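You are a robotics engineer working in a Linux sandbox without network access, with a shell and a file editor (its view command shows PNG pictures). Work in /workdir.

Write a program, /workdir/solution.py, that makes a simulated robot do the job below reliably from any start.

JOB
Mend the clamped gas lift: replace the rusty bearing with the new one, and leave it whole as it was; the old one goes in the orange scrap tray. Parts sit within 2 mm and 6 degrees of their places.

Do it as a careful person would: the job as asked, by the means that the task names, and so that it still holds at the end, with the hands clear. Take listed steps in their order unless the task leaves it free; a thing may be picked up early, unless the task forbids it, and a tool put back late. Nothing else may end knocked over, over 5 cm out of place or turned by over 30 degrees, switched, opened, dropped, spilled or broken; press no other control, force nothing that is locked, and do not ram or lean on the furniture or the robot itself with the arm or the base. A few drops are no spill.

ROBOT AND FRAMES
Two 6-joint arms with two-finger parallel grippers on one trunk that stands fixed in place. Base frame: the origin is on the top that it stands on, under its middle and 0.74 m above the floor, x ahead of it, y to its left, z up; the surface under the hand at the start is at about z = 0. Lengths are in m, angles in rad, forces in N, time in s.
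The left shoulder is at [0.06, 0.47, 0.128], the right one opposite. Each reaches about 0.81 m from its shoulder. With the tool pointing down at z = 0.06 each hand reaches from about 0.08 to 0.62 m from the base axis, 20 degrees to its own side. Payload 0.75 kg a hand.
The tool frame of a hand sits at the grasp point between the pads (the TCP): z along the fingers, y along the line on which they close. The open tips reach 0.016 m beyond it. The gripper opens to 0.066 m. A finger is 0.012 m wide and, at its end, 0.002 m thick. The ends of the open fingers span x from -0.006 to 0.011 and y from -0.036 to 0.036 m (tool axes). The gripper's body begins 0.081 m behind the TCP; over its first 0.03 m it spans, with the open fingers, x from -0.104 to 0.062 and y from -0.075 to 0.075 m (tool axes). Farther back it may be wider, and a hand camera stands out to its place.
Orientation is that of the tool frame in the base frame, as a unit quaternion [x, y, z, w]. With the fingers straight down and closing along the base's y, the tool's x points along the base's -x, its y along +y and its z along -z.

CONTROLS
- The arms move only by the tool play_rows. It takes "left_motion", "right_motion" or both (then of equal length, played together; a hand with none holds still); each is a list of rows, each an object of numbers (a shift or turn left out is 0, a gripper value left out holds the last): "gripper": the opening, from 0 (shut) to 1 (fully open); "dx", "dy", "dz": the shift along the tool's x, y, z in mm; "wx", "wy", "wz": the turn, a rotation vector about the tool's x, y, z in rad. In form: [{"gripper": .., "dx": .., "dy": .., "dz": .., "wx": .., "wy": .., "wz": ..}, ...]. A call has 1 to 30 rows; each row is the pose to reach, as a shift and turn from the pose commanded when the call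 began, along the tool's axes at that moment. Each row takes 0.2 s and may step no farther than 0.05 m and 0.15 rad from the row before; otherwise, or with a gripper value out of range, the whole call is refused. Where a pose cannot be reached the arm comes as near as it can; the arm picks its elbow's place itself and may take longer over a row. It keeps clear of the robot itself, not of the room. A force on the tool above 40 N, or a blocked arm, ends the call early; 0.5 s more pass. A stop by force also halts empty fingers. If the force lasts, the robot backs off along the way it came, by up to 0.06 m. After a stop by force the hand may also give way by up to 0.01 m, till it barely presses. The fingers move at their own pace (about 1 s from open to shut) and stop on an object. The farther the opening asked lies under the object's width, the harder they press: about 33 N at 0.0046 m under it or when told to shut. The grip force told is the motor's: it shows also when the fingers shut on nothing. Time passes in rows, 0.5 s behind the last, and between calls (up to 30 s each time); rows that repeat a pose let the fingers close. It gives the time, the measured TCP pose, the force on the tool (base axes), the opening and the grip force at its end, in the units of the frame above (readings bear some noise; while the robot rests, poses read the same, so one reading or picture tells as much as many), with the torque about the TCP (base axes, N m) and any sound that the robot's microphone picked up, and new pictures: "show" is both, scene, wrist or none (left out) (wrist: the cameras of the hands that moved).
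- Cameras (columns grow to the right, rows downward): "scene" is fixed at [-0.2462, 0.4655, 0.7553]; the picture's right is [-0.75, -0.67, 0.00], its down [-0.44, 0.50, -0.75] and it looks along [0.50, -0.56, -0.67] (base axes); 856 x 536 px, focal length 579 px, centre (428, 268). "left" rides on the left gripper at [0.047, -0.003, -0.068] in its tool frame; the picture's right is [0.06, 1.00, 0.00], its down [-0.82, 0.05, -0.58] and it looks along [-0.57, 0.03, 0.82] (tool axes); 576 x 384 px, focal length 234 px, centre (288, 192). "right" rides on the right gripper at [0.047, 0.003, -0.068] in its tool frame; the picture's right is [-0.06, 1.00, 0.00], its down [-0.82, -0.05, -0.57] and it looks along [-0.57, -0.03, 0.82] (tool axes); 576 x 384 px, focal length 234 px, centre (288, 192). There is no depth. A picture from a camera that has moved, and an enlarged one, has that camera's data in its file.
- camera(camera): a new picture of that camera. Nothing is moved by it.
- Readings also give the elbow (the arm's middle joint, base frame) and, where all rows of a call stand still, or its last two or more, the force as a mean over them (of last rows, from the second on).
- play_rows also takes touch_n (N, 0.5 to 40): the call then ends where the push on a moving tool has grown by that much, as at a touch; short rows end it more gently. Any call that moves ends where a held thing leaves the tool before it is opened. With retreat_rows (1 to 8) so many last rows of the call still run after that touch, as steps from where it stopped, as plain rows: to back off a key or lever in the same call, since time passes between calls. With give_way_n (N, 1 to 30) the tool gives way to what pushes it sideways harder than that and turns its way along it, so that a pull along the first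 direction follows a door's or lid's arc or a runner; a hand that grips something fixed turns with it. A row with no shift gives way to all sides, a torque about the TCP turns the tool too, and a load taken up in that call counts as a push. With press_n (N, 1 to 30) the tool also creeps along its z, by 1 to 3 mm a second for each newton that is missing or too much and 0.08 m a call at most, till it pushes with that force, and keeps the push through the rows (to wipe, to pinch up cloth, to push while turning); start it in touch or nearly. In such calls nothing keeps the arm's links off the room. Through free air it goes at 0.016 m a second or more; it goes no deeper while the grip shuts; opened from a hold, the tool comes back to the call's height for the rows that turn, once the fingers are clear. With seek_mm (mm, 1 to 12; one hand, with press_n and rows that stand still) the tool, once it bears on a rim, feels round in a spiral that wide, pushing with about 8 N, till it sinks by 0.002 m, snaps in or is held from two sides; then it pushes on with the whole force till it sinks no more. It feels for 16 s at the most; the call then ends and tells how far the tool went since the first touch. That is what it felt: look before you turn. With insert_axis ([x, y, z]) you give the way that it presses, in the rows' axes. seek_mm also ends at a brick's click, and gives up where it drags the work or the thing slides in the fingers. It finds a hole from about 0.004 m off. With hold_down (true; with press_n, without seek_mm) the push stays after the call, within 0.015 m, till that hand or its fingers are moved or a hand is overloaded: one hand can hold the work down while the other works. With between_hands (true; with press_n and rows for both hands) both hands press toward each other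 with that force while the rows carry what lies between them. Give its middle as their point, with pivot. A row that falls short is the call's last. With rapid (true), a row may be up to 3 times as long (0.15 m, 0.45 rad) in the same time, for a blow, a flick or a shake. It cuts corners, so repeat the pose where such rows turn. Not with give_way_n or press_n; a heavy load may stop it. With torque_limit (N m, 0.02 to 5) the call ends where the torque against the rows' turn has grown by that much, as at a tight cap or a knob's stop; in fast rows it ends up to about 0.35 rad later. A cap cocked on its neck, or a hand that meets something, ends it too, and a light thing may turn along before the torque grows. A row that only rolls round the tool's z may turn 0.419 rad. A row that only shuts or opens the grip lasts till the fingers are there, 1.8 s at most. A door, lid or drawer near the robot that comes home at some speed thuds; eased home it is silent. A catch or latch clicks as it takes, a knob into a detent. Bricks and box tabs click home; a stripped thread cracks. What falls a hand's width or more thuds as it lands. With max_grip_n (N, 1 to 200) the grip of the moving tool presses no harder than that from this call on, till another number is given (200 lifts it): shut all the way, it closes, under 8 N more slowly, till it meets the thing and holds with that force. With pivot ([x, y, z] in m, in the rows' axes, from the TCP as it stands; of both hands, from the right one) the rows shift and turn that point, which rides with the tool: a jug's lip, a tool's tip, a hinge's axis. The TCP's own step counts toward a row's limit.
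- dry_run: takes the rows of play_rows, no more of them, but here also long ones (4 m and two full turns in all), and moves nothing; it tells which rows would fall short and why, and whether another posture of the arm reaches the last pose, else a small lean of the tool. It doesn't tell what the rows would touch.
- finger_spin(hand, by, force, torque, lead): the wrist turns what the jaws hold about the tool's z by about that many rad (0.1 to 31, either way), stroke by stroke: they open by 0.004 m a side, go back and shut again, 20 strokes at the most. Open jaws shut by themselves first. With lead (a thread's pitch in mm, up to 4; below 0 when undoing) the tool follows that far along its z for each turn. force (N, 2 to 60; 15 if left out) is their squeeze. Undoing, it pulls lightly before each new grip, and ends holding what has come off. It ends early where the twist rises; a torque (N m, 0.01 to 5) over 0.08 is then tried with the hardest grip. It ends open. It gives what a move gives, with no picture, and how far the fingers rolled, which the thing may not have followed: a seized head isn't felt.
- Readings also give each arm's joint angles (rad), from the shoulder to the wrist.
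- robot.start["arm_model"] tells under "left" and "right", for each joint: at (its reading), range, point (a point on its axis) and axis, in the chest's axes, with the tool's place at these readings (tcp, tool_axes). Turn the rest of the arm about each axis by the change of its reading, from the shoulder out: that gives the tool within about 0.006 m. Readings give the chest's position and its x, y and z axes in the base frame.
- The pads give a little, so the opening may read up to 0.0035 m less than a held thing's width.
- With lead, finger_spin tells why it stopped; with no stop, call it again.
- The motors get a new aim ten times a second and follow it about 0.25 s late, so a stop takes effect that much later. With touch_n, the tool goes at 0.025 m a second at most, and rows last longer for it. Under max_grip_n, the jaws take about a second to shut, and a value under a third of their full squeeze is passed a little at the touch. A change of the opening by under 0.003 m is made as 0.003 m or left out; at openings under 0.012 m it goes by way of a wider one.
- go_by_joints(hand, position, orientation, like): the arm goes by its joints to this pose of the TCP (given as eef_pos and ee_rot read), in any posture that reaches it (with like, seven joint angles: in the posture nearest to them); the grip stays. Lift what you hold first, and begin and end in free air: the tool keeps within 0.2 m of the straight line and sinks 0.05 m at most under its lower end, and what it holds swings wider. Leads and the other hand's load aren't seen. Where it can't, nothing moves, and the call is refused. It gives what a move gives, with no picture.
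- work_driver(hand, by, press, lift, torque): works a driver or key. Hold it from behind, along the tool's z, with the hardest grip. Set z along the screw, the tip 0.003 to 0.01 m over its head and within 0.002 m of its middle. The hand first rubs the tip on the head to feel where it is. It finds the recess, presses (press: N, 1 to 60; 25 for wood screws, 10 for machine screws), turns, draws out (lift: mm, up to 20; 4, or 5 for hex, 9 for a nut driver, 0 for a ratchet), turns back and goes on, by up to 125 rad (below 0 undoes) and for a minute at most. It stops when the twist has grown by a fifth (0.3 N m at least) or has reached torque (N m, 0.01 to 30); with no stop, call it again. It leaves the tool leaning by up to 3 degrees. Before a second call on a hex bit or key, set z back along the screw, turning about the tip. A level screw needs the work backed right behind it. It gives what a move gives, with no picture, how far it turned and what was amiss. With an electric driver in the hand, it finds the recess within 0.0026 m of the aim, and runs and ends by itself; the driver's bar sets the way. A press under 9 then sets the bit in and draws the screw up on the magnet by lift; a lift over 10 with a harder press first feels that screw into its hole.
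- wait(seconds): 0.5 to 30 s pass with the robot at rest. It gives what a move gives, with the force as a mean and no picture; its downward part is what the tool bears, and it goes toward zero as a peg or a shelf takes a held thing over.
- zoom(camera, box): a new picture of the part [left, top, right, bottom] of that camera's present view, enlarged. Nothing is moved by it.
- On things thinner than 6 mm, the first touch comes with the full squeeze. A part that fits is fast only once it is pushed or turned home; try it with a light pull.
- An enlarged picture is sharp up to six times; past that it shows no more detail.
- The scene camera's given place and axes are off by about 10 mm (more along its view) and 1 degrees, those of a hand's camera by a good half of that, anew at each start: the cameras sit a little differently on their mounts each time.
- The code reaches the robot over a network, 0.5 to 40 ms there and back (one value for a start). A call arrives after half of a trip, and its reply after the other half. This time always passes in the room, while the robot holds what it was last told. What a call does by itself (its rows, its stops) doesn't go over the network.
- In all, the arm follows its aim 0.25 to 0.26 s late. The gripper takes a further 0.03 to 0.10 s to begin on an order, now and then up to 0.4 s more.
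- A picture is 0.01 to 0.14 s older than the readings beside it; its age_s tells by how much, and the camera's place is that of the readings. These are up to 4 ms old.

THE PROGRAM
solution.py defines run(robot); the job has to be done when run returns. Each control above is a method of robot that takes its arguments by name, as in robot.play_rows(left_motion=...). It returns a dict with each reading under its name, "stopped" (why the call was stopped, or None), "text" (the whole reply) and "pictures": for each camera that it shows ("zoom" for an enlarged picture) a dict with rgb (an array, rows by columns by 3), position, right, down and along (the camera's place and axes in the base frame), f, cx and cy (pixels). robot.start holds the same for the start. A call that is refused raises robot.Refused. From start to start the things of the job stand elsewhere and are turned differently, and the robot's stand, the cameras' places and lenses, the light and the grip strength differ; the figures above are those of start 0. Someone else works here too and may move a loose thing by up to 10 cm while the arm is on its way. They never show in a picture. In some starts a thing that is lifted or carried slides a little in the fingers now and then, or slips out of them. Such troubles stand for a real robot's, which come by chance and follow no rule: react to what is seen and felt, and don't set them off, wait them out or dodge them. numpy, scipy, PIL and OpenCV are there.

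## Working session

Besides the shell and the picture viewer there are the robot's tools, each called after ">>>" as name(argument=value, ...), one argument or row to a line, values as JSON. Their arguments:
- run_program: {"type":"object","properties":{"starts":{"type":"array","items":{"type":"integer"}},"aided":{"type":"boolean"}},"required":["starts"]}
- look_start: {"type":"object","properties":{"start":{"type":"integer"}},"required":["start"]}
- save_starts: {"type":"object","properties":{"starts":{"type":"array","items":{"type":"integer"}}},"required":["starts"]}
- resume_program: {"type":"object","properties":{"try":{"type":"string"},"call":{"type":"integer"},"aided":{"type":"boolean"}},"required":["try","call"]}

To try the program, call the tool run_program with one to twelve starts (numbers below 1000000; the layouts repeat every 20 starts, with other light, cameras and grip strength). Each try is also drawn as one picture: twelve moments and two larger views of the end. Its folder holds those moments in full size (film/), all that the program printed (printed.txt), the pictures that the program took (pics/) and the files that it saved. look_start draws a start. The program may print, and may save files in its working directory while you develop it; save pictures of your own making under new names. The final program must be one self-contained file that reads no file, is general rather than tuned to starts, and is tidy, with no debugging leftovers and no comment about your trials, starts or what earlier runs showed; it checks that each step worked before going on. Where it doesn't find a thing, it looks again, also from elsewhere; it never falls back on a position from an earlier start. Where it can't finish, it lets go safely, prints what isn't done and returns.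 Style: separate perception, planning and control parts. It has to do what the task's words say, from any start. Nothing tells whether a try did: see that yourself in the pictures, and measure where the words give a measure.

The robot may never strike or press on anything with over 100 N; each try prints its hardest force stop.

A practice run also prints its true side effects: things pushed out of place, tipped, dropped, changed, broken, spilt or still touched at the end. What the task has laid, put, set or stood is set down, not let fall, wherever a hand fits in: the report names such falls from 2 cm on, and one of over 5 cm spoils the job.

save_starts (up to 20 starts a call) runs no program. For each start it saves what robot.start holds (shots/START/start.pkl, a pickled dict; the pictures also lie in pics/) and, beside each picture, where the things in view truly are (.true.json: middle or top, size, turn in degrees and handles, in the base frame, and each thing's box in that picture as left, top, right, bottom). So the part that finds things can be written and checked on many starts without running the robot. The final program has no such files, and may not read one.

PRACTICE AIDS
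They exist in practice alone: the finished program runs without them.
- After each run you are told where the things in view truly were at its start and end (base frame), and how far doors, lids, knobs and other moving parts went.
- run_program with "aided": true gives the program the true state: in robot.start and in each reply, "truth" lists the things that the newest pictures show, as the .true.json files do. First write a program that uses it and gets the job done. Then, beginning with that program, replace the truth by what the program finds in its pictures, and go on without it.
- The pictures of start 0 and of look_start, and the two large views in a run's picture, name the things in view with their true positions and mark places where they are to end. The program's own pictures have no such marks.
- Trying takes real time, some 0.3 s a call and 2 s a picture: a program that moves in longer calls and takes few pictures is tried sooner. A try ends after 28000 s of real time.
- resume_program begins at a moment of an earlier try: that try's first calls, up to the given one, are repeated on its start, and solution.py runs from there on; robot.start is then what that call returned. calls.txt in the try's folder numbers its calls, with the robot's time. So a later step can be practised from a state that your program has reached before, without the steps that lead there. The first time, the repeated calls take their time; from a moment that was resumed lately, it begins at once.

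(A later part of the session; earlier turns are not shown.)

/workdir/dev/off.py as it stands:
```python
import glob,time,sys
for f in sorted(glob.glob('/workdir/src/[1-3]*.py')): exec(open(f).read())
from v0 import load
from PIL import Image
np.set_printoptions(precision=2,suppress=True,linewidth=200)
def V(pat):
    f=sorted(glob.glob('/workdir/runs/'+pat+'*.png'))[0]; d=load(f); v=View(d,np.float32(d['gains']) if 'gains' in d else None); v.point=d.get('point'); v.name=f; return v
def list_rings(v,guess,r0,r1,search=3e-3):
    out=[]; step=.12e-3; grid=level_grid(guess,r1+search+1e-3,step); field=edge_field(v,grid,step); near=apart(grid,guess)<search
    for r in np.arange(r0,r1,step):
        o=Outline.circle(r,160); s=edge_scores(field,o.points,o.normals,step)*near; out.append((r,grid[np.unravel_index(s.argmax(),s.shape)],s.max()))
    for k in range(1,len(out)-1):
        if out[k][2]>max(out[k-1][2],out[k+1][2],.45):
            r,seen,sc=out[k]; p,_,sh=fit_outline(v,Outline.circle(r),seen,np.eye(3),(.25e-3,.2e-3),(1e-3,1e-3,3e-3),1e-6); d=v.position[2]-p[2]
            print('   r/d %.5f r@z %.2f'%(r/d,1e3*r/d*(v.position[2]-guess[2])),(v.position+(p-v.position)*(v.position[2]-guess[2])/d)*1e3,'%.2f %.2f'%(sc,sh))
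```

```bash
cd /workdir; cat src/50_job.py; cat dev/dbg.py
```

```text
# ---------------------------------------------------------------------------------------------------------
# The job
# ---------------------------------------------------------------------------------------------------------

ATTEMPTS = 8


class Job:
    def __init__(self, robot):
        self.robot = robot
        self.left, self.right = Arm(robot, "left"), Arm(robot, "right")
        self.left.partner, self.right.partner = self.right, self.left
        self.bench = Bench()
        self.scout = Scout(robot, self.bench)
        self.shunned = []  # the axes with which a hand has failed to pick up the present part
        self.missed = []  # the parts for which a whole search has been in vain, once for each search

    @property
    def busy(self):
        return self.right if self.left.parked else self.left

    # Taking hold

    @staticmethod
    def grasp(arm, part, top, axes, hold, flush):
        """Takes hold of a part, hold under its top; flush says that the pads feel their way to what it lies on."""
        goal = top - hold * UP - MM * ahead(axes)
        if arm.sink(goal - (0.012 if flush else -2 * MM) * UP, axes, max(3.5 * MM, hold / 4)):
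            arm.settle(goal, axes, step=5 * MM)
        elif arm.point[2] > goal[2] + 7 * MM:
            raise Mishap("something is in the way")
        else:
            goal[2] = arm.point[2]
            arm.settle(goal + 2.5 * MM * UP, axes, height=1.5 * MM)
            arm.move(goal - 2.5 * MM * UP, axes, 2 * MM)
        arm.grip(part)
        if not -(9 * MM if part is TUBE else 6 * MM) < arm.opening - 2 * part.radius < 2 * MM:
            arm.release(part.opening)
            raise Mishap("the fingers missed it")
        return goal

    def take_off(self, arm, part):
        """Draws a part off the rod."""
        bench = self.bench
        tip = bench.tips[arm.side]
        axes = arm.chain.rod_stance(tip)
        arm.travel(tip, axes)
        top = self.scout.hover_on_rod(arm, part)
        if part is CAP and RUSTY in bench.stack and list(bench.loose) == [NEW]:
            tip = bench.tips[arm.side] = top - CAP.seat * UP
            bench.stack[CAP] = CAP.seat
        top[2] = (top[2] + 2 * (tip[2] + bench.stack[part])) / 3
        goal = self.grasp(arm, part, top, axes, part.hold, part is BRASS and bench.seated(part))
        if part in (RING, RUSTY):
            self.part_from_washer(arm, goal, axes)
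        del bench.stack[part]
        arm.move(at_height(goal, tip[2] + part.hang + 0.012), axes, 8 * MM if part is TUBE else 4 * MM)
        self.scout.check_grip(arm)

    def part_from_washer(self, arm, seat, axes):
        """Lifts the held part to the rod's end, and puts it back if the washer under it has come along."""
        part = arm.load
        arm.move(seat + (4 * MM - part.seat) * UP, axes, 4 * MM)
        top = arm.point + arm.axes @ self.scout.check_grip(arm)
        if shows_washer_under(arm.look(top, 0.02), part, top):
            arm.sink(seat, axes, 7 * MM)
            arm.release(part.opening)
            raise Mishap("the washer clings to it")

    def choose_hand(self, arm, part, point, normal):
        """The arm and the axes with which a loose part is best picked up; the other arm only if it does far better."""
        (cost, axes), (other_cost, other_axes) = (
            each.best_stance(point, part.opening, self.bench.obstacles(each.side, part), self.shunned, normal)
            for each in (arm, arm.partner))
        if axes is None and other_axes is None:
            raise Mishap("no hand reaches it")
        return (arm, axes) if cost < other_cost + 2 else (arm.partner, other_axes)

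    def pick_up(self, arm, part, found, skim=False):
        """Picks up a loose part, with this arm if that goes well; gives how it is turned in the hand.

        With skim, the pads keep clear of what it lies on."""
        turns = turns_like(found.axes)
        hold = 1.4 * part.radius if turns is LYING else min(part.hold, part.height) if skim else part.hold
        arm, axes = self.choose_hand(arm, part, found.place - hold * UP, found.axes[:, 2])
        self.shunned.append(axes)
        arm.travel(found.place, axes, part.opening)
        arm.move(found.place + 0.06 * UP, axes)
        seen = self.scout.sight(arm, part, found.place, 0.03, 0.02, turns)
        if seen is None:
            raise Mishap("it isn't where it should be")
        seen = self.scout.hover(arm, part, seen.place, axes, 8 * MM, turns)
        goal = self.grasp(arm, part, seen.place, axes, hold, part.hang == 0 and not (skim or turns is LYING))
        del self.bench.loose[part]
        arm.move(goal + 0.025 * UP, axes, 5 * MM)
        self.shunned.clear()
        if turns is LYING or turns is UPTURNED:
            arm.hang = np.hypot(part.radius, part.height / 2) + 0.015
            return turns
        return turns_like(seen.axes) if np.isclose(pitch_of(axes), PITCH) else LEANING

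    def fetch(self, arm, part):
        """Takes a part from wherever it is, squarely and the right way up.

        One that is out of reach is handed over by way of the table, one that leans is first laid flat, and one
        that has toppled is set down on its far side until it stands."""
        if part in self.bench.stack:
            return self.take_off(arm, part)
        for _ in range(ATTEMPTS):
            found = self.scout.search(arm, part)
            if found is None:
                return self.miss(part)
            turns = self.pick_up(arm, part, found)
            if turns is LYING or turns is UPTURNED:
                self.lay_aside(self.busy, pitch=TUBE_PITCH if part is TUBE else BACK_PITCH)
            elif arm.partner.load:
                self.lay_aside(arm.partner, arm)
            elif turns is LEANING:
                self.lay_aside(arm)
            else:
                return None
        raise Mishap("it doesn't come to stand")

    def miss(self, part):
        """After a search in vain, moves the part that came off just before: the missing one may lie under it."""
        bench = self.bench
        self.missed.append(part)
        if self.missed.count(part) == 3:
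            raise Failure(f"the {part.name} can't be found")
        cover = dict(zip(COVERS[1:] + (RUSTY,), COVERS)).get(part)
        found = cover in bench.loose and self.scout.search(self.right, cover)
        if found:
            bench.loose[part] = found.place
            self.pick_up(self.right, cover, found, skim=True)
            self.lay_aside(self.busy)
        bench.loose.pop(part, None)
        raise Mishap("it isn't on the table")

    # Letting go

    def set_down(self, arm, spot, axes, leave):
        """Lowers the held part until the surface near spot bears it, lets go, and rises into the axes leave.

        Gives the part as it is then seen standing there, or None."""
        part = arm.load
        arm.settle(spot + (arm.hang + 0.015) * UP, axes, 3 * MM, 2 * MM, 0.025)
        if arm.sink(spot - 0.025 * UP, axes, 3.5 * MM):
            raise Mishap("nothing bears it there")
        top = self.bench.loose[part] = arm.point + (part.height - part.hang) * UP
        arm.release(part.opening)
        arm.move(top + 0.03 * UP, leave, 0.01)
        seen = self.scout.sight(arm, part, top, 10 * MM, 10 * MM)
        if seen:
            self.bench.loose[part] = seen.place
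        return seen

    def lay_aside(self, arm, *others, pitch=PITCH):
        """Sets the held part down on the table with some pitch of the hand, within reach of other arms too."""
        part = arm.load
        for spot in islice(self.bench.berths(part, [each.chain for each in (arm,) + others], pitch), 40):
            axes = arm.chain.stance(spot)
            if arm.can_reach(spot + part.hang * UP, axes):
                arm.travel(spot, axes)
                if pitch != PITCH:
                    arm.move(spot + (arm.hang + 0.04) * UP, axes)
                return self.set_down(arm, spot, arm.chain.stance(spot, pitch), axes)
        raise Failure(f"there is no free spot for the {part.name}")

    @staticmethod
    def press_home(arm, seat, axes):
        """Presses the cap on until it snaps, by aiming the soft arm well under its seat."""
        for depth in (0.028, 0.05):
            arm.sink(seat - depth * UP, axes, 5 * MM, depth, PRESS_FORCE)
            arm.move(seat, axes, 5 * MM)
            if "snap" in arm.heard:
                return
        raise Mishap("it doesn't snap on")

    def thread(self, arm):
        """Lowers the held part over the rod, down to its seat."""
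        part, tip = arm.load, self.bench.tips[arm.side]
        axes = arm.chain.rod_stance(tip)
        arm.travel(tip, axes)
        arm.heard = ""
        held = axes @ self.scout.check_grip(arm)
        arm.settle(tip + (part.height + 8 * MM) * UP - held, axes, 1.5 * MM, 3 * MM)
        if part is TUBE and not arm.sink(tip + (part.mouth + 8 * MM) * UP - held, axes, 15 * MM, 8 * MM):
            raise Mishap("it doesn't go over the cylinder")
        for shift in np.array([(0, 0, 0), (0, 0, 0), (0, 1, 0), (0, -1, 0), (1, 0, 0), (-1, 0, 0)]) * MM:
            aim = tip + shift - axes @ self.scout.check_grip(arm)
            arm.settle(aim + (part.mouth + 3 * MM) * UP, axes, 0.5 * MM, 1.8 * MM, 3 * MM)
            arm.sink(aim + (part.mouth - 8 * MM - part.sag) * UP, axes, 3.7 * MM, 5.5 * MM)
            if arm.point[2] < aim[2] + part.mouth - 2.5 * MM:
                break
        else:
            raise Mishap("it doesn't go on the rod")
        if part is CAP:
            self.press_home(arm, aim + part.seat * UP, axes)
        else:
            arm.sink(aim + (part.seat - 3 * MM) * UP, axes, 7 * MM, 7 * MM)
        self.bench.stack[part] = part.seat
        arm.release(part.opening)

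    # The steps

    def survey(self, _):
        self.scout.survey(self.left, self.right)

    def remove(self, part):
        self.fetch(self.right, part)
        if not self.lay_aside(self.right):
            del self.bench.loose[part]
            raise Mishap("it isn't where it was set down")

    def scrap(self, part):
        arm = self.left
        self.fetch(arm, part)
        floor, axes = self.scout.approach_tray(arm)
        self.set_down(arm, floor, axes, axes)
        tray, seen = self.scout.look_into_tray(arm, axes), self.scout.locate(arm, part, floor, 0.04)
        if not (tray and seen and apart(tray.place, seen.place) < min(TRAY_SIZE) / 2):
            raise Mishap("it isn't in the tray")

    def mount(self, part):
        if not self.bench.seated(part):
            self.fetch(self.right, part)
            self.thread(self.right)
            self.scout.hover_on_rod(self.right, part)
        if not self.bench.seated(part):
            raise Mishap("it doesn't sit in its place")

    def withdraw(self, _):
        self.busy.park()

    def recover(self, part):
        """After a mishap, gets the hand free and empty, and notes what has become of the part."""
        arm, bench = self.busy, self.bench
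        arm.bias = np.zeros(3)
        if arm.load:
            self.lay_aside(arm)
        elif part and part not in bench.loose:
            bench.loose[part] = at_height(arm.point, bench.levels[arm.side] + part.height)
            arm.release(part.opening)
            self.scout.look_on_rod(arm, part)

    def persist(self, name, step, part):
        """Does a step, beginning again after each mishap."""
        for attempt in range(ATTEMPTS):
            try:
                if attempt:
                    self.recover(part)
                return step(part)
            except (Mishap, self.robot.Refused) as mishap:
                print(f"Trying to {name}: {mishap}")
        raise Failure(f"{ATTEMPTS} attempts have failed")

    def give_up(self):
        """Sets down what the hand holds, right under it if it gets nowhere else, and withdraws."""
        arm = self.busy
        with suppress(Failure, Mishap, self.robot.Refused):
            if arm.load:
                self.lay_aside(arm)
        with suppress(Mishap, self.robot.Refused):
            if arm.load:
                arm.sink(at_height(arm.point, -0.02), arm.axes, 5 * MM)
                arm.release(FULL_OPENING)
            arm.park()

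    def run(self):
        steps = ([("find the things", self.survey, None)]
                 + [(f"take off the {part.name}", self.remove, part) for part in COVERS]
                 + [(f"put the {RUSTY.name} into the tray", self.scrap, RUSTY)]
                 + [(f"put on the {part.name}", self.mount, part) for part in (NEW,) + COVERS[::-1]]
                 + [("withdraw the hands", self.withdraw, None)])
        for done, step in enumerate(steps):
            try:
                self.persist(*step)
            except Failure as failure:
                self.give_up()
                print(f"Stopped: {failure}. Not done: {', '.join(name for name, _, _ in steps[done:])}.")
                return
        print("The lift is mended, and the rusty bearing lies in the tray.")


def run(robot):
    Job(robot).run()


# ===== debugging hooks =====
import json, time, traceback
from PIL import Image
np.set_printoptions(precision=3,suppress=True,linewidth=200)
N=[0]; LAST={}; DEPTH=[0]; STEP=['']
def mm(v): return (np.asarray(v)*1e3).round(1)
LOG=open('log.txt','w',buffering=1)
_print=print
def say(*a): _print('%6.1f #%d'%(LAST.get('t',0),LAST.get('n',0)),' '*DEPTH[0],*a,file=LOG)
def print(*a): say('PRINT',*a); _print('%.0f'%LAST.get('t',0),*a)
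def keep(name,view,point=np.zeros(3)):
    N[0]+=1; n=f'{N[0]:03d}_{name}'
    Image.fromarray(view.rgb.astype('u1')).save(n+'.png',compress_level=1)
    json.dump(dict(position=view.position.tolist(),right=view.axes[:,0].tolist(),down=view.axes[:,1].tolist(),along=view.axes[:,2].tolist(),f=view.focal,cx=view.middle[0],cy=view.middle[1],point=point.tolist(),gains=view.gains.tolist()),open(n+'.json','w'))
def show(x):
    if isinstance(x,Sighting): return f'<{mm(x.place)} tilt {np.degrees(np.arccos(min(1,x.axes[2,2]))):.1f} sh {x.share:.2f}>'
    if isinstance(x,Part): return x.name
    if isinstance(x,Arm): return x.side
    if isinstance(x,np.ndarray): return str(mm(x)) if x.shape==(3,) else ('az%.0f/%.0f'%tuple(np.degrees([np.arctan2(*ahead(x)[1::-1]),pitch_of(x)])) if x.shape==(3,3) else (str(mm(x).tolist()) if x.ndim==2 and x.shape[1]==3 and len(x)<6 else ''))
    if isinstance(x,(bool,np.bool_)) or x is None: return str(x)
    if isinstance(x,float): return '%.3f'%x
    if type(x) is tuple: return ' '.join(map(show,x))
    return ''
def trace(owner,name,enter=False,args=True):
    fn=owner[name] if isinstance(owner,dict) else getattr(owner,name)
    def w(*a,**k):
        s=' '.join(filter(None,map(show,a))) if args else ''
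        if enter:
            say(name.upper(),s); DEPTH[0]+=1; old=STEP[0]; STEP[0]=name+''.join('_'+x.name.split()[0] for x in a if isinstance(x,Part))
        try: r=fn(*a,**k)
        finally:
            if enter: DEPTH[0]-=1; STEP[0]=old
        if not enter or r is not None: say(name,'' if enter else s,'->',show(r))
        return r
    if isinstance(owner,dict): owner[name]=w
    else: setattr(owner,name,w)
for n in 'shows_washer_under find_part find_rectangle find_patch find_lift spot_part find_fingers'.split(): trace(globals(),n,args=n=='find_part')
for n in 'take_off pick_up fetch set_down lay_aside thread remove scrap mount recover give_up'.split(): trace(Job,n,True)
for n in 'measure_board measure_lift approach_tray look_on_rod look_over search locate hover'.split(): trace(Scout,n,True)
trace(Arm,'best_stance'); trace(Bench,'seated'); trace(Scout,'check_grip')
_look=Arm.look
def look(s,*a):
    v=_look(s,*a); keep(STEP[0],v,s.point); say(f'pic {N[0]} at',mm(s.point)); return v
Arm.look=look
_settle=Arm.settle
def settle(s,p,*a,**k):
    TRAIL[:]=[mm(p-s.point).tolist()]
    try: _settle(s,p,*a,**k)
    finally: say('settle',len(TRAIL)-1,str(TRAIL).replace(',','').replace("'",''),'bias',mm(s.bias))
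TRAIL=[]
_move=Arm.move
def move(s,p,*a,**k):
    _move(s,p,*a,**k); TRAIL.append(mm(p-s.point).tolist()+['F%.0f'%s.push])
Arm.move=move
Arm.settle=settle
_sink=Arm.sink
def sink(s,p,*a,**k):
    TRAIL[:]=[]; r=_sink(s,p,*a,**k); say('sink',r,str(TRAIL).replace(',','').replace("'",''),'off',mm(s.point-p),'at',mm(s.point),'F',LAST.get(s.side+'_ft_force')); return r
Arm.sink=sink
_grip=Arm.grip
def grip(s,*a,**k):
    _grip(s,*a,**k); say('grip',mm(s.opening),LAST[s.side+'_grip_force'],'at',mm(s.point))
Arm.grip=grip
_level=Arm.level
def level(s,*a):
    b=np.degrees(turn_of(s.lean.skew(s.angles))); r=_level(s,*a); say('level',b,'->',np.degrees(turn_of(s.lean.skew(s.angles)))); return r
Arm.level=level
import pickle
_survey=Scout.survey
def survey(s,l,r):
    _survey(s,l,r); b=s.bench
    pickle.dump(dict(tips=b.tips,levels=b.levels,board=tuple(b.board),plate=tuple(b.plate),table=b.table,leaflet=b.leaflet,model=s.robot.start['arm_model'],chest=s.robot.start['chest position']),open('bench.pkl','wb'))
Scout.survey=survey
class Spy:
    def __init__(s,r): s.r=r; s.start=r.start; s.Refused=r.Refused; s.seen={}
    def __getattr__(s,name):
        def call(**k):
            r=getattr(s.r,name)(**k); n=LAST.get('n',0)+1
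            LAST.update({a:b for a,b in r.items() if a not in('pictures','truth')}); LAST['n']=n
            odd={a:b for a,b in r.items() if (a=='stopped' and b) or 'sound' in a or 'reach' in a or 'heard' in a}
            if odd and name!='dry_run': say('!!',name,odd)
            for t in r.get('truth',None) or []:
                if 'centre' in t:
                    key=(t['name'],); sig=(*t['centre'],t['tilt']); old=s.seen.setdefault(key,[])
                    if sig not in old[-2:]: old.append(sig); say('      T',t['name'],t['centre'],'tilt',t['tilt'])
            return r
        return call
_run=run
def run(robot):
    try: _run(Spy(robot))
    except Exception: say(traceback.format_exc()); print('EXC',STEP[0],traceback.format_exc()[-250:])
    print('END cpu',round(time.process_time()))
```

```bash
cd /workdir; cat src/20_see.py
```

```text
# ---------------------------------------------------------------------------------------------------------
# Perception
# ---------------------------------------------------------------------------------------------------------

WORK_MIDDLE, WORK_REACH = np.array([0.3, 0.0, 0.0]), 0.45

Sighting = namedtuple("Sighting", "place axes share")


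class View:
    """A picture, with the place and the axes of its camera in the base frame."""

    def __init__(self, picture, gains=None):
        self.rgb = np.asarray(picture["rgb"], np.float32)[..., :3]
        self.focal = float(picture["f"])
        self.middle = np.array([picture["cx"], picture["cy"]], float)
        self.position = np.array(picture["position"], float)
        self.axes = Rotation.from_matrix(
            np.column_stack([picture["right"], picture["down"], picture["along"]])).as_matrix()
        self.gains = self.balance() if gains is None else gains

    def project(self, points):
        local = (np.asarray(points) - self.position) @ self.axes
        return self.middle + self.focal * local[..., :2] / np.maximum(local[..., 2:], 1e-4)

    def on_level(self, points, z):
        """Where the lines of sight to some points meet the height z."""
        rays = points - self.position
        return self.position + rays * (z - self.position[2]) / rays[..., 2:]

    def shows(self, points, margin=2):
        pixels = self.project(points)
        size = np.array(self.rgb.shape[1::-1])
        return np.all((pixels > margin) & (pixels < size - margin), axis=-1)

    def pixel_size(self, point):
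        return float((np.asarray(point) - self.position) @ self.axes[:, 2]) / self.focal

    def sample(self, points, blur=0.0):
        """The colours at a two-dimensional array of points."""
        image = cv2.GaussianBlur(self.rgb, (0, 0), blur) if blur > 0.3 else self.rgb
        pixels = (self.project(points) - 0.5).astype(np.float32)
        return cv2.remap(image, pixels[..., 0], pixels[..., 1], cv2.INTER_LINEAR,
                         borderMode=cv2.BORDER_REPLICATE)

    def balance(self):
        """The gains that give the table, the bluest of the bright surfaces, its own colour."""
        colours = self.rgb[::4, ::4].reshape(-1, 3) + 1
        bright = colours[colours[:, 2] > 0.6 * np.percentile(colours[:, 2], 90)]
        blue = bright[:, 1:].mean(1) / bright[:, 0]
        table = bright[blue > np.percentile(blue, 97) - 0.07]
        return (TABLE_COLOUR / np.median(table, axis=0)).astype(np.float32)

    def painted(self, points, paint):
        """Which of a two-dimensional array of points show a paint; glare counts as a white of value 2."""
        colours = self.sample(points, 0.7)
        glare = colours.min(-1, keepdims=True) > 230
        tones = cv2.cvtColor(np.where(glare, np.float32(2), colours * self.gains), cv2.COLOR_RGB2HSV)
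        tones[..., 0] = (tones[..., 0] + 60) % 360 - 60
        ranges = [np.array(PAINTS[name]).T for name in paint.split(" or ")]
        return np.any([np.all((tones >= low) & (tones <= high), -1) for low, high in ranges], 0) & self.shows(points)


class Outline:
    """Points along an edge, each with the edge's direction and its outward normal."""

    def __init__(self, points, tangents, normals):
        self.points, self.tangents, self.normals = points, tangents, normals

    @staticmethod
    def circle(radius, count=96):
        angles = (np.arange(count) + 0.5) * 2 * np.pi / count
        normals = np.column_stack([np.cos(angles), np.sin(angles), 0 * angles])
        return Outline(radius * normals, np.cross(UP, normals), normals)

    @staticmethod
    def circles(rims):
        return Outline.join([Outline.circle(radius).placed(-below * UP) for radius, below in rims])

    @staticmethod
    def line(start, end, normal, count):
        points = np.linspace(start, end, count)
        return Outline(points, np.tile(unit(points[-1] - points[0]), (count, 1)),
                       np.tile(np.asarray(normal, float), (count, 1)))

    @staticmethod
    def rectangle(size, corner=4 * MM):
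        sides = []
        for across, along in ((0, 1), (1, 0)):
            reach = np.eye(3)[along] * (size[along] / 2 - corner)
            for normal in (np.eye(3)[across], -np.eye(3)[across]):
                middle = normal * size[across] / 2
                sides.append(Outline.line(middle - reach, middle + reach, normal, int(size[along] / (3 * MM))))
        return Outline.join(sides)

    @staticmethod
    def flank(radius, length):
        """A cylinder along z, as it is seen from the side of its x."""
        angles = np.linspace(-0.9, 0.9, 20)
        arc = np.column_stack([np.cos(angles), np.sin(angles), 0 * angles])
        edges = []
        for sign in (-1, 1):
            side = np.array([0, sign, 0])
            edges.append(Outline.line(radius * side - 0.38 * length * UP, radius * side + 0.38 * length * UP, side,
                                      int(16 * length / radius)))
            edges.append(Outline(radius * arc + sign * length / 2 * UP, np.cross(UP, arc), 0 * arc + sign * UP))
        return Outline.join(edges)

    @staticmethod
    def join(outlines):
        return Outline(*(np.concatenate([getattr(o, name) for o in outlines])
                         for name in ("points", "tangents", "normals")))

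    def placed(self, position, axes=np.eye(3)):
        return Outline(position + self.points @ axes.T, self.tangents @ axes.T, self.normals @ axes.T)


def level_grid(middle, half, step):
    offsets = np.arange(-int(half / step), int(half / step) + 1) * step
    x, y = np.meshgrid(offsets, offsets)
    return middle + np.stack([x, y, 0 * x], -1)


def edge_field(view, grid, step, paint=None):
    """How edge-like each grid point is, as the cosine and sine of twice the edge's direction; and its paint."""
    pixel = view.pixel_size(grid[len(grid) // 2, len(grid) // 2])
    image = np.sqrt(view.sample(grid, max(0.8, 0.7 * step / pixel)) + 10)
    dx = cv2.Sobel(image, cv2.CV_32F, 1, 0) / 8
    dy = cv2.Sobel(image, cv2.CV_32F, 0, 1) / 8
    field = np.stack([(dx * dx - dy * dy).sum(-1), 2 * (dx * dy).sum(-1)], -1)
    strength = np.linalg.norm(field, axis=-1, keepdims=True)
    floor = max(12 * np.percentile(strength, 35), 0.004)
    gain = np.sqrt(strength) / (np.sqrt(strength) + np.sqrt(floor)) / (strength + floor)
    painted = view.painted(grid, paint) if paint else np.zeros(grid.shape[:2])
    return np.dstack([field * gain * view.shows(grid)[..., None], painted]).astype(np.float32)


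def edge_scores(field, points, normals, step):
    """How well a field agrees with a level outline that has its paint inside, for its middle at each grid point."""
    half = int(1.03 * np.abs(points[:, :2]).max() / step) + 1
    kernel = np.zeros((2 * half + 1, 2 * half + 1, 3), np.float32)
    nx, ny = normals[:, :2].T
    edge = np.column_stack([nx * nx - ny * ny, 2 * nx * ny, 0 * nx])
    for scale, weights in ((1, edge), (0.97, 0.6 * UP), (1.03, -0.6 * UP)):
        columns, rows = np.round(scale * points[:, :2] / step).astype(int).T + half
        np.add.at(kernel, (rows, columns), weights / len(nx))
    return np.pad(cv2.matchTemplate(field, kernel, cv2.TM_CCORR), half)


def match_outline(view, outline, guess, search, depth, turns, step, paint=None):
    """The place near guess, and the one of some turns, at which an outline agrees best with the picture."""
    shapes = [view.on_level(outline.placed(guess, axes).points, guess[2]) - guess for axes in turns]
    size = apart(shapes, np.zeros(3)).max()
    count = int(size * depth / (view.position[2] - guess[2]) / step + 0.7)
    grid = level_grid(guess, 1.04 * (size + count * step) + search + 3 * step, step)
    field, near = edge_field(view, grid, step, paint), apart(grid, guess) <= search + step
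    best = (-1.0, guess, turns[0])
    for axes, points in zip(turns, shapes):
        for scale in 1 + step / size * np.arange(-count, count + 1):
            scores = edge_scores(field, scale * points, outline.normals @ axes.T, step) * near
            if scores.max() > best[0]:
                seen = grid[np.unravel_index(scores.argmax(), scores.shape)]
                best = (scores.max(), view.position + (seen - view.position) / scale, axes)
    return best[1:]


def trace_edges(view, outline, reach, darker_inside):
    """Looks for the edge near each point of an outline.

    Gives which points have one, and for each the normal of the plane through the camera and that
    edge, and the shift along this normal that brings the point into the plane."""
    step = 0.4 * view.pixel_size(outline.points.mean(0))
    across = np.arange(-int(reach / step) - 10, int(reach / step) + 11) * step
    lines = outline.points[:, None] + across[:, None] * outline.normals[:, None]
    colours = sum(view.sample(lines + k * step * outline.tangents[:, None]) for k in (-6, -3, 0, 3, 6)) / 5
    slope = ndimage.gaussian_filter1d(colours, 2.5, axis=1, order=1)[:, 9:-9]
    slope = slope.mean(-1) if darker_inside else np.linalg.norm(slope, axis=-1)
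    peak = slope[:, 1:-1].argmax(1) + 1
    before, top, after = (slope[np.arange(len(peak)), peak + k] for k in (-1, 0, 1))
    found = (top > 0.5) & (top > before) & (top >= after) & view.shows(outline.points)
    fine = 0.5 * (before - after) / np.minimum(before - 2 * top + after, -1e-6)
    edges = outline.points + (across[9:-9][peak] + step * np.clip(fine, -1, 1))[:, None] * outline.normals
    planes = unit(np.cross(edges - view.position, outline.tangents))
    return found, planes, ((view.position - outline.points) * planes).sum(1)


def robust_solve(rows, values, noise, prior):
    """Solves rows @ x = values, discounting outliers; prior is the expected size of each x."""
    weights = np.ones(len(values))
    for spread in (8, 4, 2, 1, 1, 1):
        normal = rows.T @ (rows * weights[:, None]) + np.diag((noise / np.asarray(prior)) ** 2)
        x = np.linalg.solve(normal, rows.T @ (weights * values))
        weights = 1 / (1 + ((rows @ x - values) / (spread * noise)) ** 2) ** 2
    return x


def fit_outline(view, outline, place, axes, reaches, shift, tilt, darker_inside=False, layers=1):
    """Moves an outline onto its edges, by about shift and tilt at most; tells the share of it that lies on one.

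    Of an outline in several layers, such as the rims of a chamfer, any layer counts."""
    start, start_axes = place, axes
    prior = np.concatenate([np.broadcast_to(shift, 3), np.broadcast_to(tilt, 3)])
    noise = 0.7 * view.pixel_size(outline.placed(place, axes).points.mean(0))
    change = np.zeros(6)
    for reach in reaches:
        placed = outline.placed(place, axes)
        found, planes, gaps = trace_edges(view, placed, reach, darker_inside)
        rows = np.hstack([planes, np.cross(placed.points - place, planes)])
        change = robust_solve(rows[found], (gaps + rows @ change)[found], noise, prior)
        place, axes = start + change[:3], turn(change[3:]) @ start_axes
    found, _, gaps = trace_edges(view, outline.placed(place, axes), reaches[-1], darker_inside)
    on_edge = found & (np.abs(gaps) < 1.5 * noise + 0.1 * MM)
    return Sighting(place, axes, float(on_edge.reshape(layers, -1).any(0).mean()))


CLEAR_SHARE, FAIR_SHARE = 0.87, 0.75  # of an outline that lies on edges: beyond doubt, and enough to reach for it

UPRIGHT, UPTURNED = [np.eye(3)], [turn([np.pi, 0, 0])]
LEANING = [turn(np.radians(tilt) * heading(azimuth)) for tilt in (22, 31, 40, 50, 60)
           for azimuth in np.radians(range(0, 360, 20))]
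LYING = [turn(np.pi / 2 * heading(azimuth)) for azimuth in np.radians(range(0, 180, 3))]


def tilt_of(axes):
    return np.arccos(np.clip(axes[2, 2], -1, 1))


def turns_like(axes):
    """Which of the four ways of being turned some axes belong to."""
    tilt = np.degrees(tilt_of(axes))
    return UPRIGHT if tilt < 12 else LEANING if tilt < 85 else LYING if tilt < 95 else UPTURNED


def paint_share(view, paint, outlines):
    return view.painted(np.array([outline.points for outline in outlines]), paint).mean()


def rings(face, inner, outer):
    return [Outline.circle(radius, 48).placed(face.place, face.axes) for radius in np.linspace(inner, outer, 5)]


def shades(view, face, inner, outer):
    """The brightness round a face, between two radii."""
    return view.sample(np.array([ring.points for ring in rings(face, inner, outer)])).mean((0, 2)) + 15


def is_mistaken(view, part, face, turns):
    """Whether a face is the wrong end of a part, or that of the other part of much the same size and colour.

    An open end is dark in its middle; the rusty bearing has a row of balls, and the cushion ring has none."""
    radius = part.radius if turns is UPTURNED else part.rims[0, 0]
    if part.underside:
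        middle, border = (shades(view, face, a * radius, b * radius).mean() for a, b in ((0.25, 0.4), (0.82, 0.92)))
        return (middle < 0.7 * border) != (turns is UPTURNED)
    waves = np.abs(np.fft.rfft(shades(view, face, 0.6 * radius, 0.76 * radius)))
    ripple = 2 * waves[6:11].max() / waves[0]
    return ripple < 0.03 if part is RUSTY else ripple > 0.09 and part is RING


def find_face(view, part, guess, search, depth, turns):
    """A part's upper face: it has the part's paint, and a clear rim or another paint round it. Or None."""
    rims, paint = ([(part.radius, 0)], part.underside) if turns is UPTURNED else (part.rims, part.paint)
    outline, radius = Outline.circles(rims), rims[0][0]
    step = max(1.3 * view.pixel_size(guess), 0.16 * MM)
    top, axes = match_outline(view, outline, guess, search, depth, turns, step, paint)
    seen = fit_outline(view, outline, top, axes, (2 * step, 1.5 * step, 1.5 * step), (MM, MM, 0.3 * depth),
                       0.1 if turns is LEANING else 1e-6, layers=len(rims))
    inside = paint_share(view, paint, rings(seen, 0.5 * radius, 0.92 * radius))
    outside = paint_share(view, paint, rings(seen, 1.15 * part.radius, 1.4 * part.radius))
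    if part is STEEL:  # its grey is much like the table's
        least_paint, least_rim = 0.8, 0.6 if turns is UPRIGHT else 0.8
    else:
        least_paint, least_rim = 0.35, 0.7 if outside > 0.5 * inside else 0.58
    return None if inside < least_paint or seen.share < least_rim or is_mistaken(view, part, seen, turns) else seen


def find_flank(view, part, guess, search, depth):
    """The highest point over the middle of a part that lies on its side. Or None."""
    middle = guess - part.radius * UP
    sides = [(axes[:, 2], unit(np.cross(axes[:, 2], view.position - middle))) for axes in LYING]
    turns = [np.column_stack([np.cross(side, axis), side, axis]) for axis, side in sides]
    outline = Outline.flank(part.radius, part.height)
    step = max(1.3 * view.pixel_size(middle), part.height / 80, 0.16 * MM)
    middle, axes = match_outline(view, outline, middle, search, depth, turns, step, part.paint)
    seen = fit_outline(view, outline, middle, axes, (3 * step, 2 * step, 1.5 * step), (MM, MM, 0.3 * depth),
                       (1e-6, 1e-6, 0.1))
    inner = Outline.flank(0.7 * part.radius, 0.6 * part.height).placed(seen.place, seen.axes)
    if seen.share < 0.6 or paint_share(view, part.paint, [inner]) < 0.5:
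        return None
    return seen._replace(place=seen.place + part.radius * UP)


def clearest(sightings):
    return max(filter(None, sightings), key=lambda sighting: sighting.share, default=None)


def find_part(view, part, guess, search, depth, turns=UPRIGHT):
    """A part's top within search of guess and within depth of its height, turned in about one of these ways.

    Its shadow can make a flat part seem to lean, so it counts as flat wherever that fits clearly."""
    if turns is LYING:
        return find_flank(view, part, guess, search, depth)
    flat = find_face(view, part, guess, search, depth, UPRIGHT) if turns is LEANING else None
    if flat and flat.share > CLEAR_SHARE:
        return flat
    return clearest([flat, find_face(view, part, guess, search, depth, turns)])


def shows_washer_under(view, part, top):
    """Whether a thrust washer hangs under a narrower part: its rim then shows round some of the part's."""
    middles = level_grid(top - part.height * UP, 1.3 * MM, 0.15 * MM).reshape(-1, 1, 3)
    inside, outside = (middles + Outline.circle(STEEL.radius + shift).points for shift in (-0.2 * MM, 0.25 * MM))
    clear = apart(view.on_level(inside, top[2]), top) > part.radius + 0.25 * MM
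    edge = np.linalg.norm(view.sample(inside) - view.sample(outside), axis=-1) > 25
    return np.mean(clear & edge & view.painted(inside, STEEL.paint), axis=1).max() > 0.36


def find_rectangle(view, guess, size, search, yaws):
    """The middle and the axes of a nearly level rectangle near guess."""
    outline = Outline.rectangle(size)
    middle, axes = match_outline(view, outline, guess, search, 8 * MM, [turn(yaw * UP) for yaw in yaws], 1.5 * MM)
    return fit_outline(view, outline, middle, axes, (5 * MM, 3 * MM, 2 * MM, 1.5 * MM, 1.2 * MM), 0.01, 0.05)


def find_patch(view, paint, near, within, area, gap=0.0):
    """The patch of a paint, at the height of near, that comes closest to an area; None if none is like it.

    Pieces within gap of each other are one. Its axes follow its longer side; its share tells how close it comes."""
    step = np.sqrt(area) / 30
    grid = level_grid(near, within, step)
    mask = cv2.morphologyEx(view.painted(grid, paint).astype(np.uint8), cv2.MORPH_OPEN, np.ones((3, 3)))
    mask = cv2.morphologyEx(mask, cv2.MORPH_CLOSE, np.ones((5 + 2 * int(gap / step / 2),) * 2))
    patches = []
    for contour in cv2.findContours(mask, cv2.RETR_EXTERNAL, cv2.CHAIN_APPROX_NONE)[0]:
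        ratio = max(cv2.contourArea(cv2.convexHull(contour)), 1) * step ** 2 / area
        middle, (length, width), yaw = cv2.minAreaRect(contour)
        patches.append(Sighting(grid[0, 0] + step * np.append(middle, 0),
                                turn(np.radians(yaw + 90 * (width > length)) * UP), min(ratio, 1 / ratio)))
    return clearest(patch for patch in patches if patch.share > 0.45)


def find_board(view, near=WORK_MIDDLE, within=WORK_REACH):
    return find_patch(view, "wood", at_height(near, BOARD_HEIGHT), within, np.prod(BOARD_SIZE))


def find_tray(view, near=WORK_MIDDLE, within=WORK_REACH, gap=0.0):
    return find_patch(view, "orange", at_height(near, 0.8 * TRAY_HEIGHT), within, np.prod(TRAY_SIZE), gap)


def find_lift(view):
    """The tip of the whole lift's rod, from the red cap on the black tube; None if the view doesn't show them."""
    grid = level_grid(WORK_MIDDLE + ROD_HEIGHT * UP, WORK_REACH, 3 * MM)
    across = 0.7 * TUBE.radius * unit(np.cross(grid - view.position + 1e-6, UP))
    tube = np.mean([view.painted(grid - below * UP + side * across, "black")
                    for below in (0.03, 0.06, 0.09, 0.12) for side in (-1, 1)], axis=0)
    scores = ndimage.uniform_filter(view.painted(grid, CAP.paint) * tube, 6)
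    best = np.unravel_index(scores.argmax(), scores.shape)
    return Sighting(grid[best], np.eye(3), scores[best]) if scores[best] > 0.35 else None


def leaflet_mask(grid, paper, bare):
    """Which grid points show the leaflet or what is drawn on it, from those that show paper and bare table."""
    step = apart(grid[0, 0], grid[0, 1])
    paper = (paper & ~bare & (grid[..., 0] > 0.2)).astype(np.uint8)
    for operation, size in ((cv2.MORPH_CLOSE, 5 * MM), (cv2.MORPH_OPEN, 25 * MM), (cv2.MORPH_CLOSE, 0.08)):
        paper = cv2.morphologyEx(paper, operation, np.ones((1 + 2 * round(size / step / 2),) * 2))
    for contour in cv2.findContours(paper, cv2.RETR_EXTERNAL, cv2.CHAIN_APPROX_NONE)[0]:
        cv2.fillConvexPoly(paper, cv2.convexHull(contour), 1)
    return (paper > 0) & (ndimage.uniform_filter(bare.astype(float), int(0.05 / step)) < 0.4)


def spot_part(view, part, near, within):
    """The places in a wide view where a part may be, the likeliest and nearest first; not those on the leaflet.

    A thin part that stands on its edge shows as no more than a speck on the bare table."""
    step = max(view.pixel_size(near), MM)
    grid, size = level_grid(near, within + 1.1 * part.radius, step), int(1.6 * part.radius / step)
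    rim = Outline.circle(part.rims[-1, 0])
    edges = edge_scores(edge_field(view, grid, step), rim.points, rim.normals, step)
    painted = view.painted(grid, part.paint) | view.painted(grid, part.underside or part.paint)
    paint = ndimage.uniform_filter(painted.astype(float), size)
    paint *= (paint > 0.15) * (edges > 0.36 if part is STEEL else 1)
    bare = view.painted(grid, "table")
    inner, outer = (ndimage.uniform_filter(1.0 - bare, width) for width in (size, 2 * size))
    paint += 0.5 * np.clip(inner - 2 * outer, 0, 0.3) * (inner > 3 * outer)
    scores = (edges + 0.1) * (paint + 0.05) * (paint > 0.015) * ~leaflet_mask(grid, view.painted(grid, "paper"), bare)
    peaks = (scores == ndimage.maximum_filter(scores, int(2 * part.radius / step))) & (scores > 0.03)
    places = grid[peaks]
    return places[np.argsort(apart(places, near) - 0.3 * scores[peaks])][:8]


def map_table(views, step=5 * MM):
    """A grid over the table with a mask of where it is bare, and points on the leaflet, which leans away."""
    grid = level_grid(WORK_MIDDLE, 0.7, step)
    paper, bare = (np.any([view.painted(grid, paint) for view in views], axis=0) for paint in ("white", "table"))
    paper = leaflet_mask(grid, paper, bare)
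    sheet = grid + np.minimum(2.2 * step * paper.cumsum(1), LEAFLET_HEIGHT)[..., None] * UP
    return (grid, ndimage.median_filter(bare, 3)), sheet[::3, ::3][paper[::3, ::3]]


FINGER_CORNER = np.array([-5 * MM, 0.0, 16 * MM])
FINGER_TIP_WIDTH = 10 * MM
PAD_THICKNESS = 0.5 * MM
FINGER_UNDERSIDE = unit(np.array([-0.165, 0.0, -1.0]))


def finger_outline(opening):
    """The tip edge and the lower edge of both pads, in the tool frame."""
    edges = []
    for side in (-1, 1):
        corner = FINGER_CORNER + [0, side * (opening / 2 + PAD_THICKNESS), 0]
        tip = np.array([FINGER_TIP_WIDTH, 0, 0])
        edges.append(Outline.line(corner + 0.1 * tip, corner + 0.9 * tip, [0, -side, 0], 20))
        edges.append(Outline.line(corner + 2 * MM * FINGER_UNDERSIDE, corner + 26 * MM * FINGER_UNDERSIDE,
                                  [0, -side, 0], 24))
    return Outline.join(edges)


def find_fingers(view, tcp, axes, opening):
    """The tool's place and axes as the picture shows them."""
    fingers = finger_outline(opening)
    outline = fingers.placed(tcp, axes)
    steps = np.arange(-20, 21, 1.6) * MM
    shifts = np.stack(np.meshgrid(steps, steps, steps), -1).reshape(-1, 3) @ view.axes.T
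    points, normals = outline.points[::3], outline.normals[::3]
    inside, outside = (view.sample(shifts[:, None] + points + k * 1.2 * MM * normals, 2).mean(-1) for k in (-1, 1))
    contrast = np.clip((outside - inside) / (outside + inside + 1), 0, 0.4).mean(1)
    return fit_outline(view, fingers, tcp + shifts[contrast.argmax()], axes,
                       (2.5 * MM, 1.5 * MM, MM, 0.6 * MM), 0.02, 0.003, darker_inside=True)
```

```bash
cd /workdir; cat dev/e20.py; grep -n "out of reach\|PRINT" runs/036_start64/log.txt | cut -c1-330 | head -20; ls runs | tail -12
```

```text
def _run(robot):
    job=Job(robot); job.persist('survey',job.survey,None); R,L=job.right,job.left; b=job.bench
    stance=Chain.rod_stance
    def stand(part):
        if part in b.stack: job.persist('x',job.remove,part)
        found=job.scout.search(R,part); old=Job.choose_hand
        Job.choose_hand=lambda s,arm,part,p,n:(R,R.chain.stance(p,np.radians(42)))
        try: job.pick_up(R,part,found)
        finally: Job.choose_hand=old
        R.hang=.025; job.lay_aside(R,pitch=np.radians(-48)); R.move(R.point+.05*UP,R.axes)
    for part in (CAP,BRASS,TUBE,RING,STEEL,RUSTY):
        try:
            if part in (CAP,TUBE): job.persist('take off '+part.name[:4],job.remove,part); continue
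            stand(part); say('SPOILED'); t=LAST['t']
            job.persist('take off '+part.name[:4],job.remove,part); print('ok',part.name,round(LAST['t']-t))
        except Mishap as m: print('SETUP',part.name,m); job.give_up()
        except Failure as f: job.give_up(); print('FAIL',part.name,f)
    for k in range(2): job.scout.look_over(R,TUBE,b.loose[TUBE])
273: 331.2 #223  PRINT ok brass washer 122
420: 607.9 #393  PRINT ok cushion ring 118
467: 699.9 #450    !! play_rows {'right hand out of reach, approached as far as the arm can': 'row 16 (row 16: joint 5 at its end (1 is at the shoulder); short by 0.005 m and 0.0 rad)'}
469: 700.6 #451  PRINT SETUP thrust washer right hand out of reach, approached as far as the arm can
472: 701.9 #453    !! play_rows {'right hand out of reach, approached as far as the arm can': 'row 1 (row 1: joint 5 at its end (1 is at the shoulder); short by 0.035 m and 0.017 rad)'}
474: 705.7 #456   !! play_rows {'right hand out of reach, approached as far as the arm can': 'row 1 (row 1: joint 5 at its end (1 is at the shoulder); short by 0.011 m and 0.017 rad)'}
478: 706.8 #457     !! play_rows {'right hand out of reach, approached as far as the arm can': 'row 1 (row 1: joint 5 at its end (1 is at the shoulder); short by 0.04 m and 0.017 rad)'}
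479: 706.8 #457  PRINT Trying to x: it found no way there; nothing moved
482: 710.6 #460    !! play_rows {'right hand out of reach, approached as far as the arm can': 'row 1 (row 1: joint 5 at its end (1 is at the shoulder); short by 0.029 m and 0.035 rad)'}
483: 711.3 #461  PRINT Trying to x: right hand out of reach, approached as far as the arm can
488: 712.2 #462     !! play_rows {'right hand out of reach, approached as far as the arm can': 'row 1 (row 1: joint 5 at its end (1 is at the shoulder); short by 0.021 m and 0.052 rad)'}
489: 713.0 #463  PRINT Trying to x: right hand out of reach, approached as far as the arm can
494: 713.9 #464     !! play_rows {'right hand out of reach, approached as far as the arm can': 'row 1 (row 1: joint 5 at its end (1 is at the shoulder); short by 0.02 m and 0.052 rad)'}
495: 714.7 #465  PRINT Trying to x: right hand out of reach, approached as far as the arm can
500: 715.6 #466     !! play_rows {'right hand out of reach, approached as far as the arm can': 'row 1 (row 1: joint 5 at its end (1 is at the shoulder); short by 0.021 m and 0.052 rad)'}
501: 716.4 #467  PRINT Trying to x: right hand out of reach, approached as far as the arm can
506: 717.4 #468     !! play_rows {'right hand out of reach, approached as far as the arm can': 'row 1 (row 1: joint 5 at its end (1 is at the shoulder); short by 0.021 m and 0.052 rad)'}
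507: 718.1 #469  PRINT Trying to x: right hand out of reach, approached as far as the arm can
512: 719.0 #470     !! play_rows {'right hand out of reach, approached as far as the arm can': 'row 1 (row 1: joint 5 at its end (1 is at the shoulder); short by 0.021 m and 0.052 rad)'}
513: 719.7 #471  PRINT Trying to x: right hand out of reach, approached as far as the arm can
035_start64
035_start67
035_start69
035_start71
035_start72
035_start75
035_start76
035_start78
035_start79
036_start62
036_start64
036_start78
```

```bash
cd /workdir; sed -n 455,480p runs/036_start64/log.txt | cut -c1-250; echo; grep -n "out of reach" runs/036_start78/log.txt | head -2 | cut -c1-250; n=$(grep -n "out of reach" runs/036_start78/log.txt | head -1 | cut -d: -f1); sed -n $((n-8)),$((n))p runs/036_start78/log.txt | cut -c1-220; cat dev/t_tight.py | head -30
```

```text
 662.8 #426   find_part thrust washer [ 484.5 -433.2   16.7] 0.030 0.020 -> <[ 483.8 -429.5    2.1] tilt 0.0 sh 1.00>
 662.8 #426   HOVER right thrust washer [ 483.8 -429.5    2.1] az25/42 0.008
 664.5 #427    settle 1 [[-0.1 3.1 -59.9] [-0.4 0.6 -0.6 F1]] bias [0.4 0.7 1.4]
 664.5 #428    pic 82 at [ 483.7 -430.9   17.6]
 664.5 #428    find_part thrust washer [ 483.8 -429.5    2.1] 0.008 0.008 -> <[ 484.3 -428.6    0.9] tilt 0.0 sh 1.00>
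 664.5 #428   hover  -> <[ 484.3 -428.6    0.9] tilt 0.0 sh 1.00>
 675.3 #435   sink False [[1.8 0.6 1.3 F-0] [0.4 0.1 0.0 F1] [-0.6 -0.3 0.0 F0] [0.3 -0.2 1.5 F-2] [-0.4 -0.6 0.4 F-1] [-0.6 -0.2 -1.7 F3] [-0.9 0.1 -5.1 F10]] off [ 0.9 -0.1 13.7] at [ 484.3 -429.2   -1.9] F [-9.9, 0.1, 10.2]
 684.9 #443   settle 8 [[-0.9 0.1 2.5] [0.3 0.6 2.5 F-2] [0.7 0.6 1.5 F-4] [1.1 0.5 1.7 F-2] [1.3 -0.0 1.8 F-2] [1.1 -0.3 1.2 F-1] [1.2 -0.6 1.6 F-1] [0.8 -0.5 1.2 F-2] [0.5 -0.7 0.7 F-3]] bias [2.9 0.4 6.2]
 688.1 #445   grip 25.7 25.4 at [ 485.3 -428.3   -0.3]
 690.0 #446  pick_up  -> 
 690.0 #446  LAY_ASIDE right
 696.0 #449   SET_DOWN right [ 480.  -430.    -1.5] az25/-48 az25/30
 699.9 #450    !! play_rows {'right hand out of reach, approached as far as the arm can': 'row 16 (row 16: joint 5 at its end (1 is at the shoulder); short by 0.005 m and 0.0 rad)'}
 700.6 #451    settle 0 [[-2.4 -2.0 -30.5]] bias [2.9 0.4 6.2]
 700.6 #451  PRINT SETUP thrust washer right hand out of reach, approached as far as the arm can
 700.6 #451  GIVE_UP 
 700.6 #451   LAY_ASIDE right
 701.9 #453    !! play_rows {'right hand out of reach, approached as far as the arm can': 'row 1 (row 1: joint 5 at its end (1 is at the shoulder); short by 0.035 m and 0.017 rad)'}
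 703.7 #454   sink False [[-2.3 0.1 -17.5 F-4]] off [ 2.3 -0.1 89. ] at [ 486.8 -431.2   69. ] F [6.5, 2.2, -3.8]
 705.7 #456   !! play_rows {'right hand out of reach, approached as far as the arm can': 'row 1 (row 1: joint 5 at its end (1 is at the shoulder); short by 0.011 m and 0.017 rad)'}
 705.7 #456  REMOVE rusty bearing
 705.7 #456   FETCH right rusty bearing
 705.7 #456    TAKE_OFF right rusty bearing
 706.8 #457     !! play_rows {'right hand out of reach, approached as far as the arm can': 'row 1 (row 1: joint 5 at its end (1 is at the shoulder); short by 0.04 m and 0.017 rad)'}
 706.8 #457  PRINT Trying to x: it found no way there; nothing moved
 706.8 #457  RECOVER rusty bearing

590: 951.4 #610    !! play_rows {'right hand out of reach, approached as far as the arm can': 'row 16 (row 16: joint 5 at its end (1 is at the shoulder); short by 0.007 m and 0.017 rad)'}
592: 952.2 #611  PRINT SETUP rusty bearing right hand out of reach, approached as far as the arm can
 926.6 #596    find_part rusty bearing [ 493.5 -437.6    3.6] 0.008 0.008 -> <[ 493.1 -436.4    3.8] tilt 0.0 sh 0.92>
 926.6 #596   hover  -> <[ 493.1 -436.4    3.8] tilt 0.0 sh 0.92>
 934.2 #601   sink True [[1.0 1.7 2.6 F-0] [-0.4 -1.2 1.6 F0] [-2.2 -0.5 0.2 F0] [-0.6 -0.8 0.8 F-0] [1.9 0.0 1.8 F-1]] off [-1.9 -0.  -1.8] at [ 490.3 -436.8    0. ] F [-1.6, 0.1, -1.4]
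 937.8 #604   settle 3 [[1.9 0.0 -0.2] [-1.0 0.3 -0.6 F2] [0.9 0.7 0.7 F0] [0.4 0.5 0.4 F-0]] bias [-1.5  0.1 -2.3]
 939.5 #605   grip 23.7 33.5 at [ 492.8 -437.5   -0. ]
 941.5 #606  pick_up  -> 
 941.5 #606  LAY_ASIDE right
 947.6 #609   SET_DOWN right [ 490.  -440.    -3.3] az24/-48 az24/30
 951.4 #610    !! play_rows {'right hand out of reach, approached as far as the arm can': 'row 16 (row 16: joint 5 at its end (1 is at the shoulder); short by 0.007 m and 0.017 rad)'}
exec(open('/workdir/dev/off.py').read())
import pickle
def bench(run):
    d=pickle.load(open('/workdir/runs/'+run+'/bench.pkl','rb')); b=Bench(); b.tips,b.levels,b.table,b.leaflet=d['tips'],d['levels'],d['table'],d['leaflet']; b.board=Sighting(*d['board']); b.plate=Sighting(*d['plate']); b.stack.pop(TUBE)
    return b,[Chain(s,d['model'][s],np.array(d['chest'])) for s in('left','right')]
if __name__=='__main__':
  for run,p in (('032_start18',(.387,-.02,.003)),('032_start3',(.449,.014,.003)),('032_start17',(.338,.112,.003))):
    b,chains=bench(run); p=np.array(p); full=b.leaflet.copy()
    row=full[np.abs(full[:,1]-p[1])<.008]; print(run,'tip',b.tips['right'],'leaflet row',(row[:5]*1e3).round().tolist())
    for give in (0,.02,.04,.06):
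        b.leaflet=full-give*UP; b.leaflet=b.leaflet[b.leaflet[:,2]>0]
        for c in chains:
            r=rank_stances(c,p,.036,b.obstacles(c.side),(),UP)
            print('  give',give,c.side,[('%.2f az%.0f/%.0f'%(k,np.degrees(np.arctan2(*ahead(a)[1::-1])),np.degrees(pitch_of(a))),np.round(room(c,p,a,.036,b.obstacles(c.side)),1).tolist()) for k,a in r[:2]])
```

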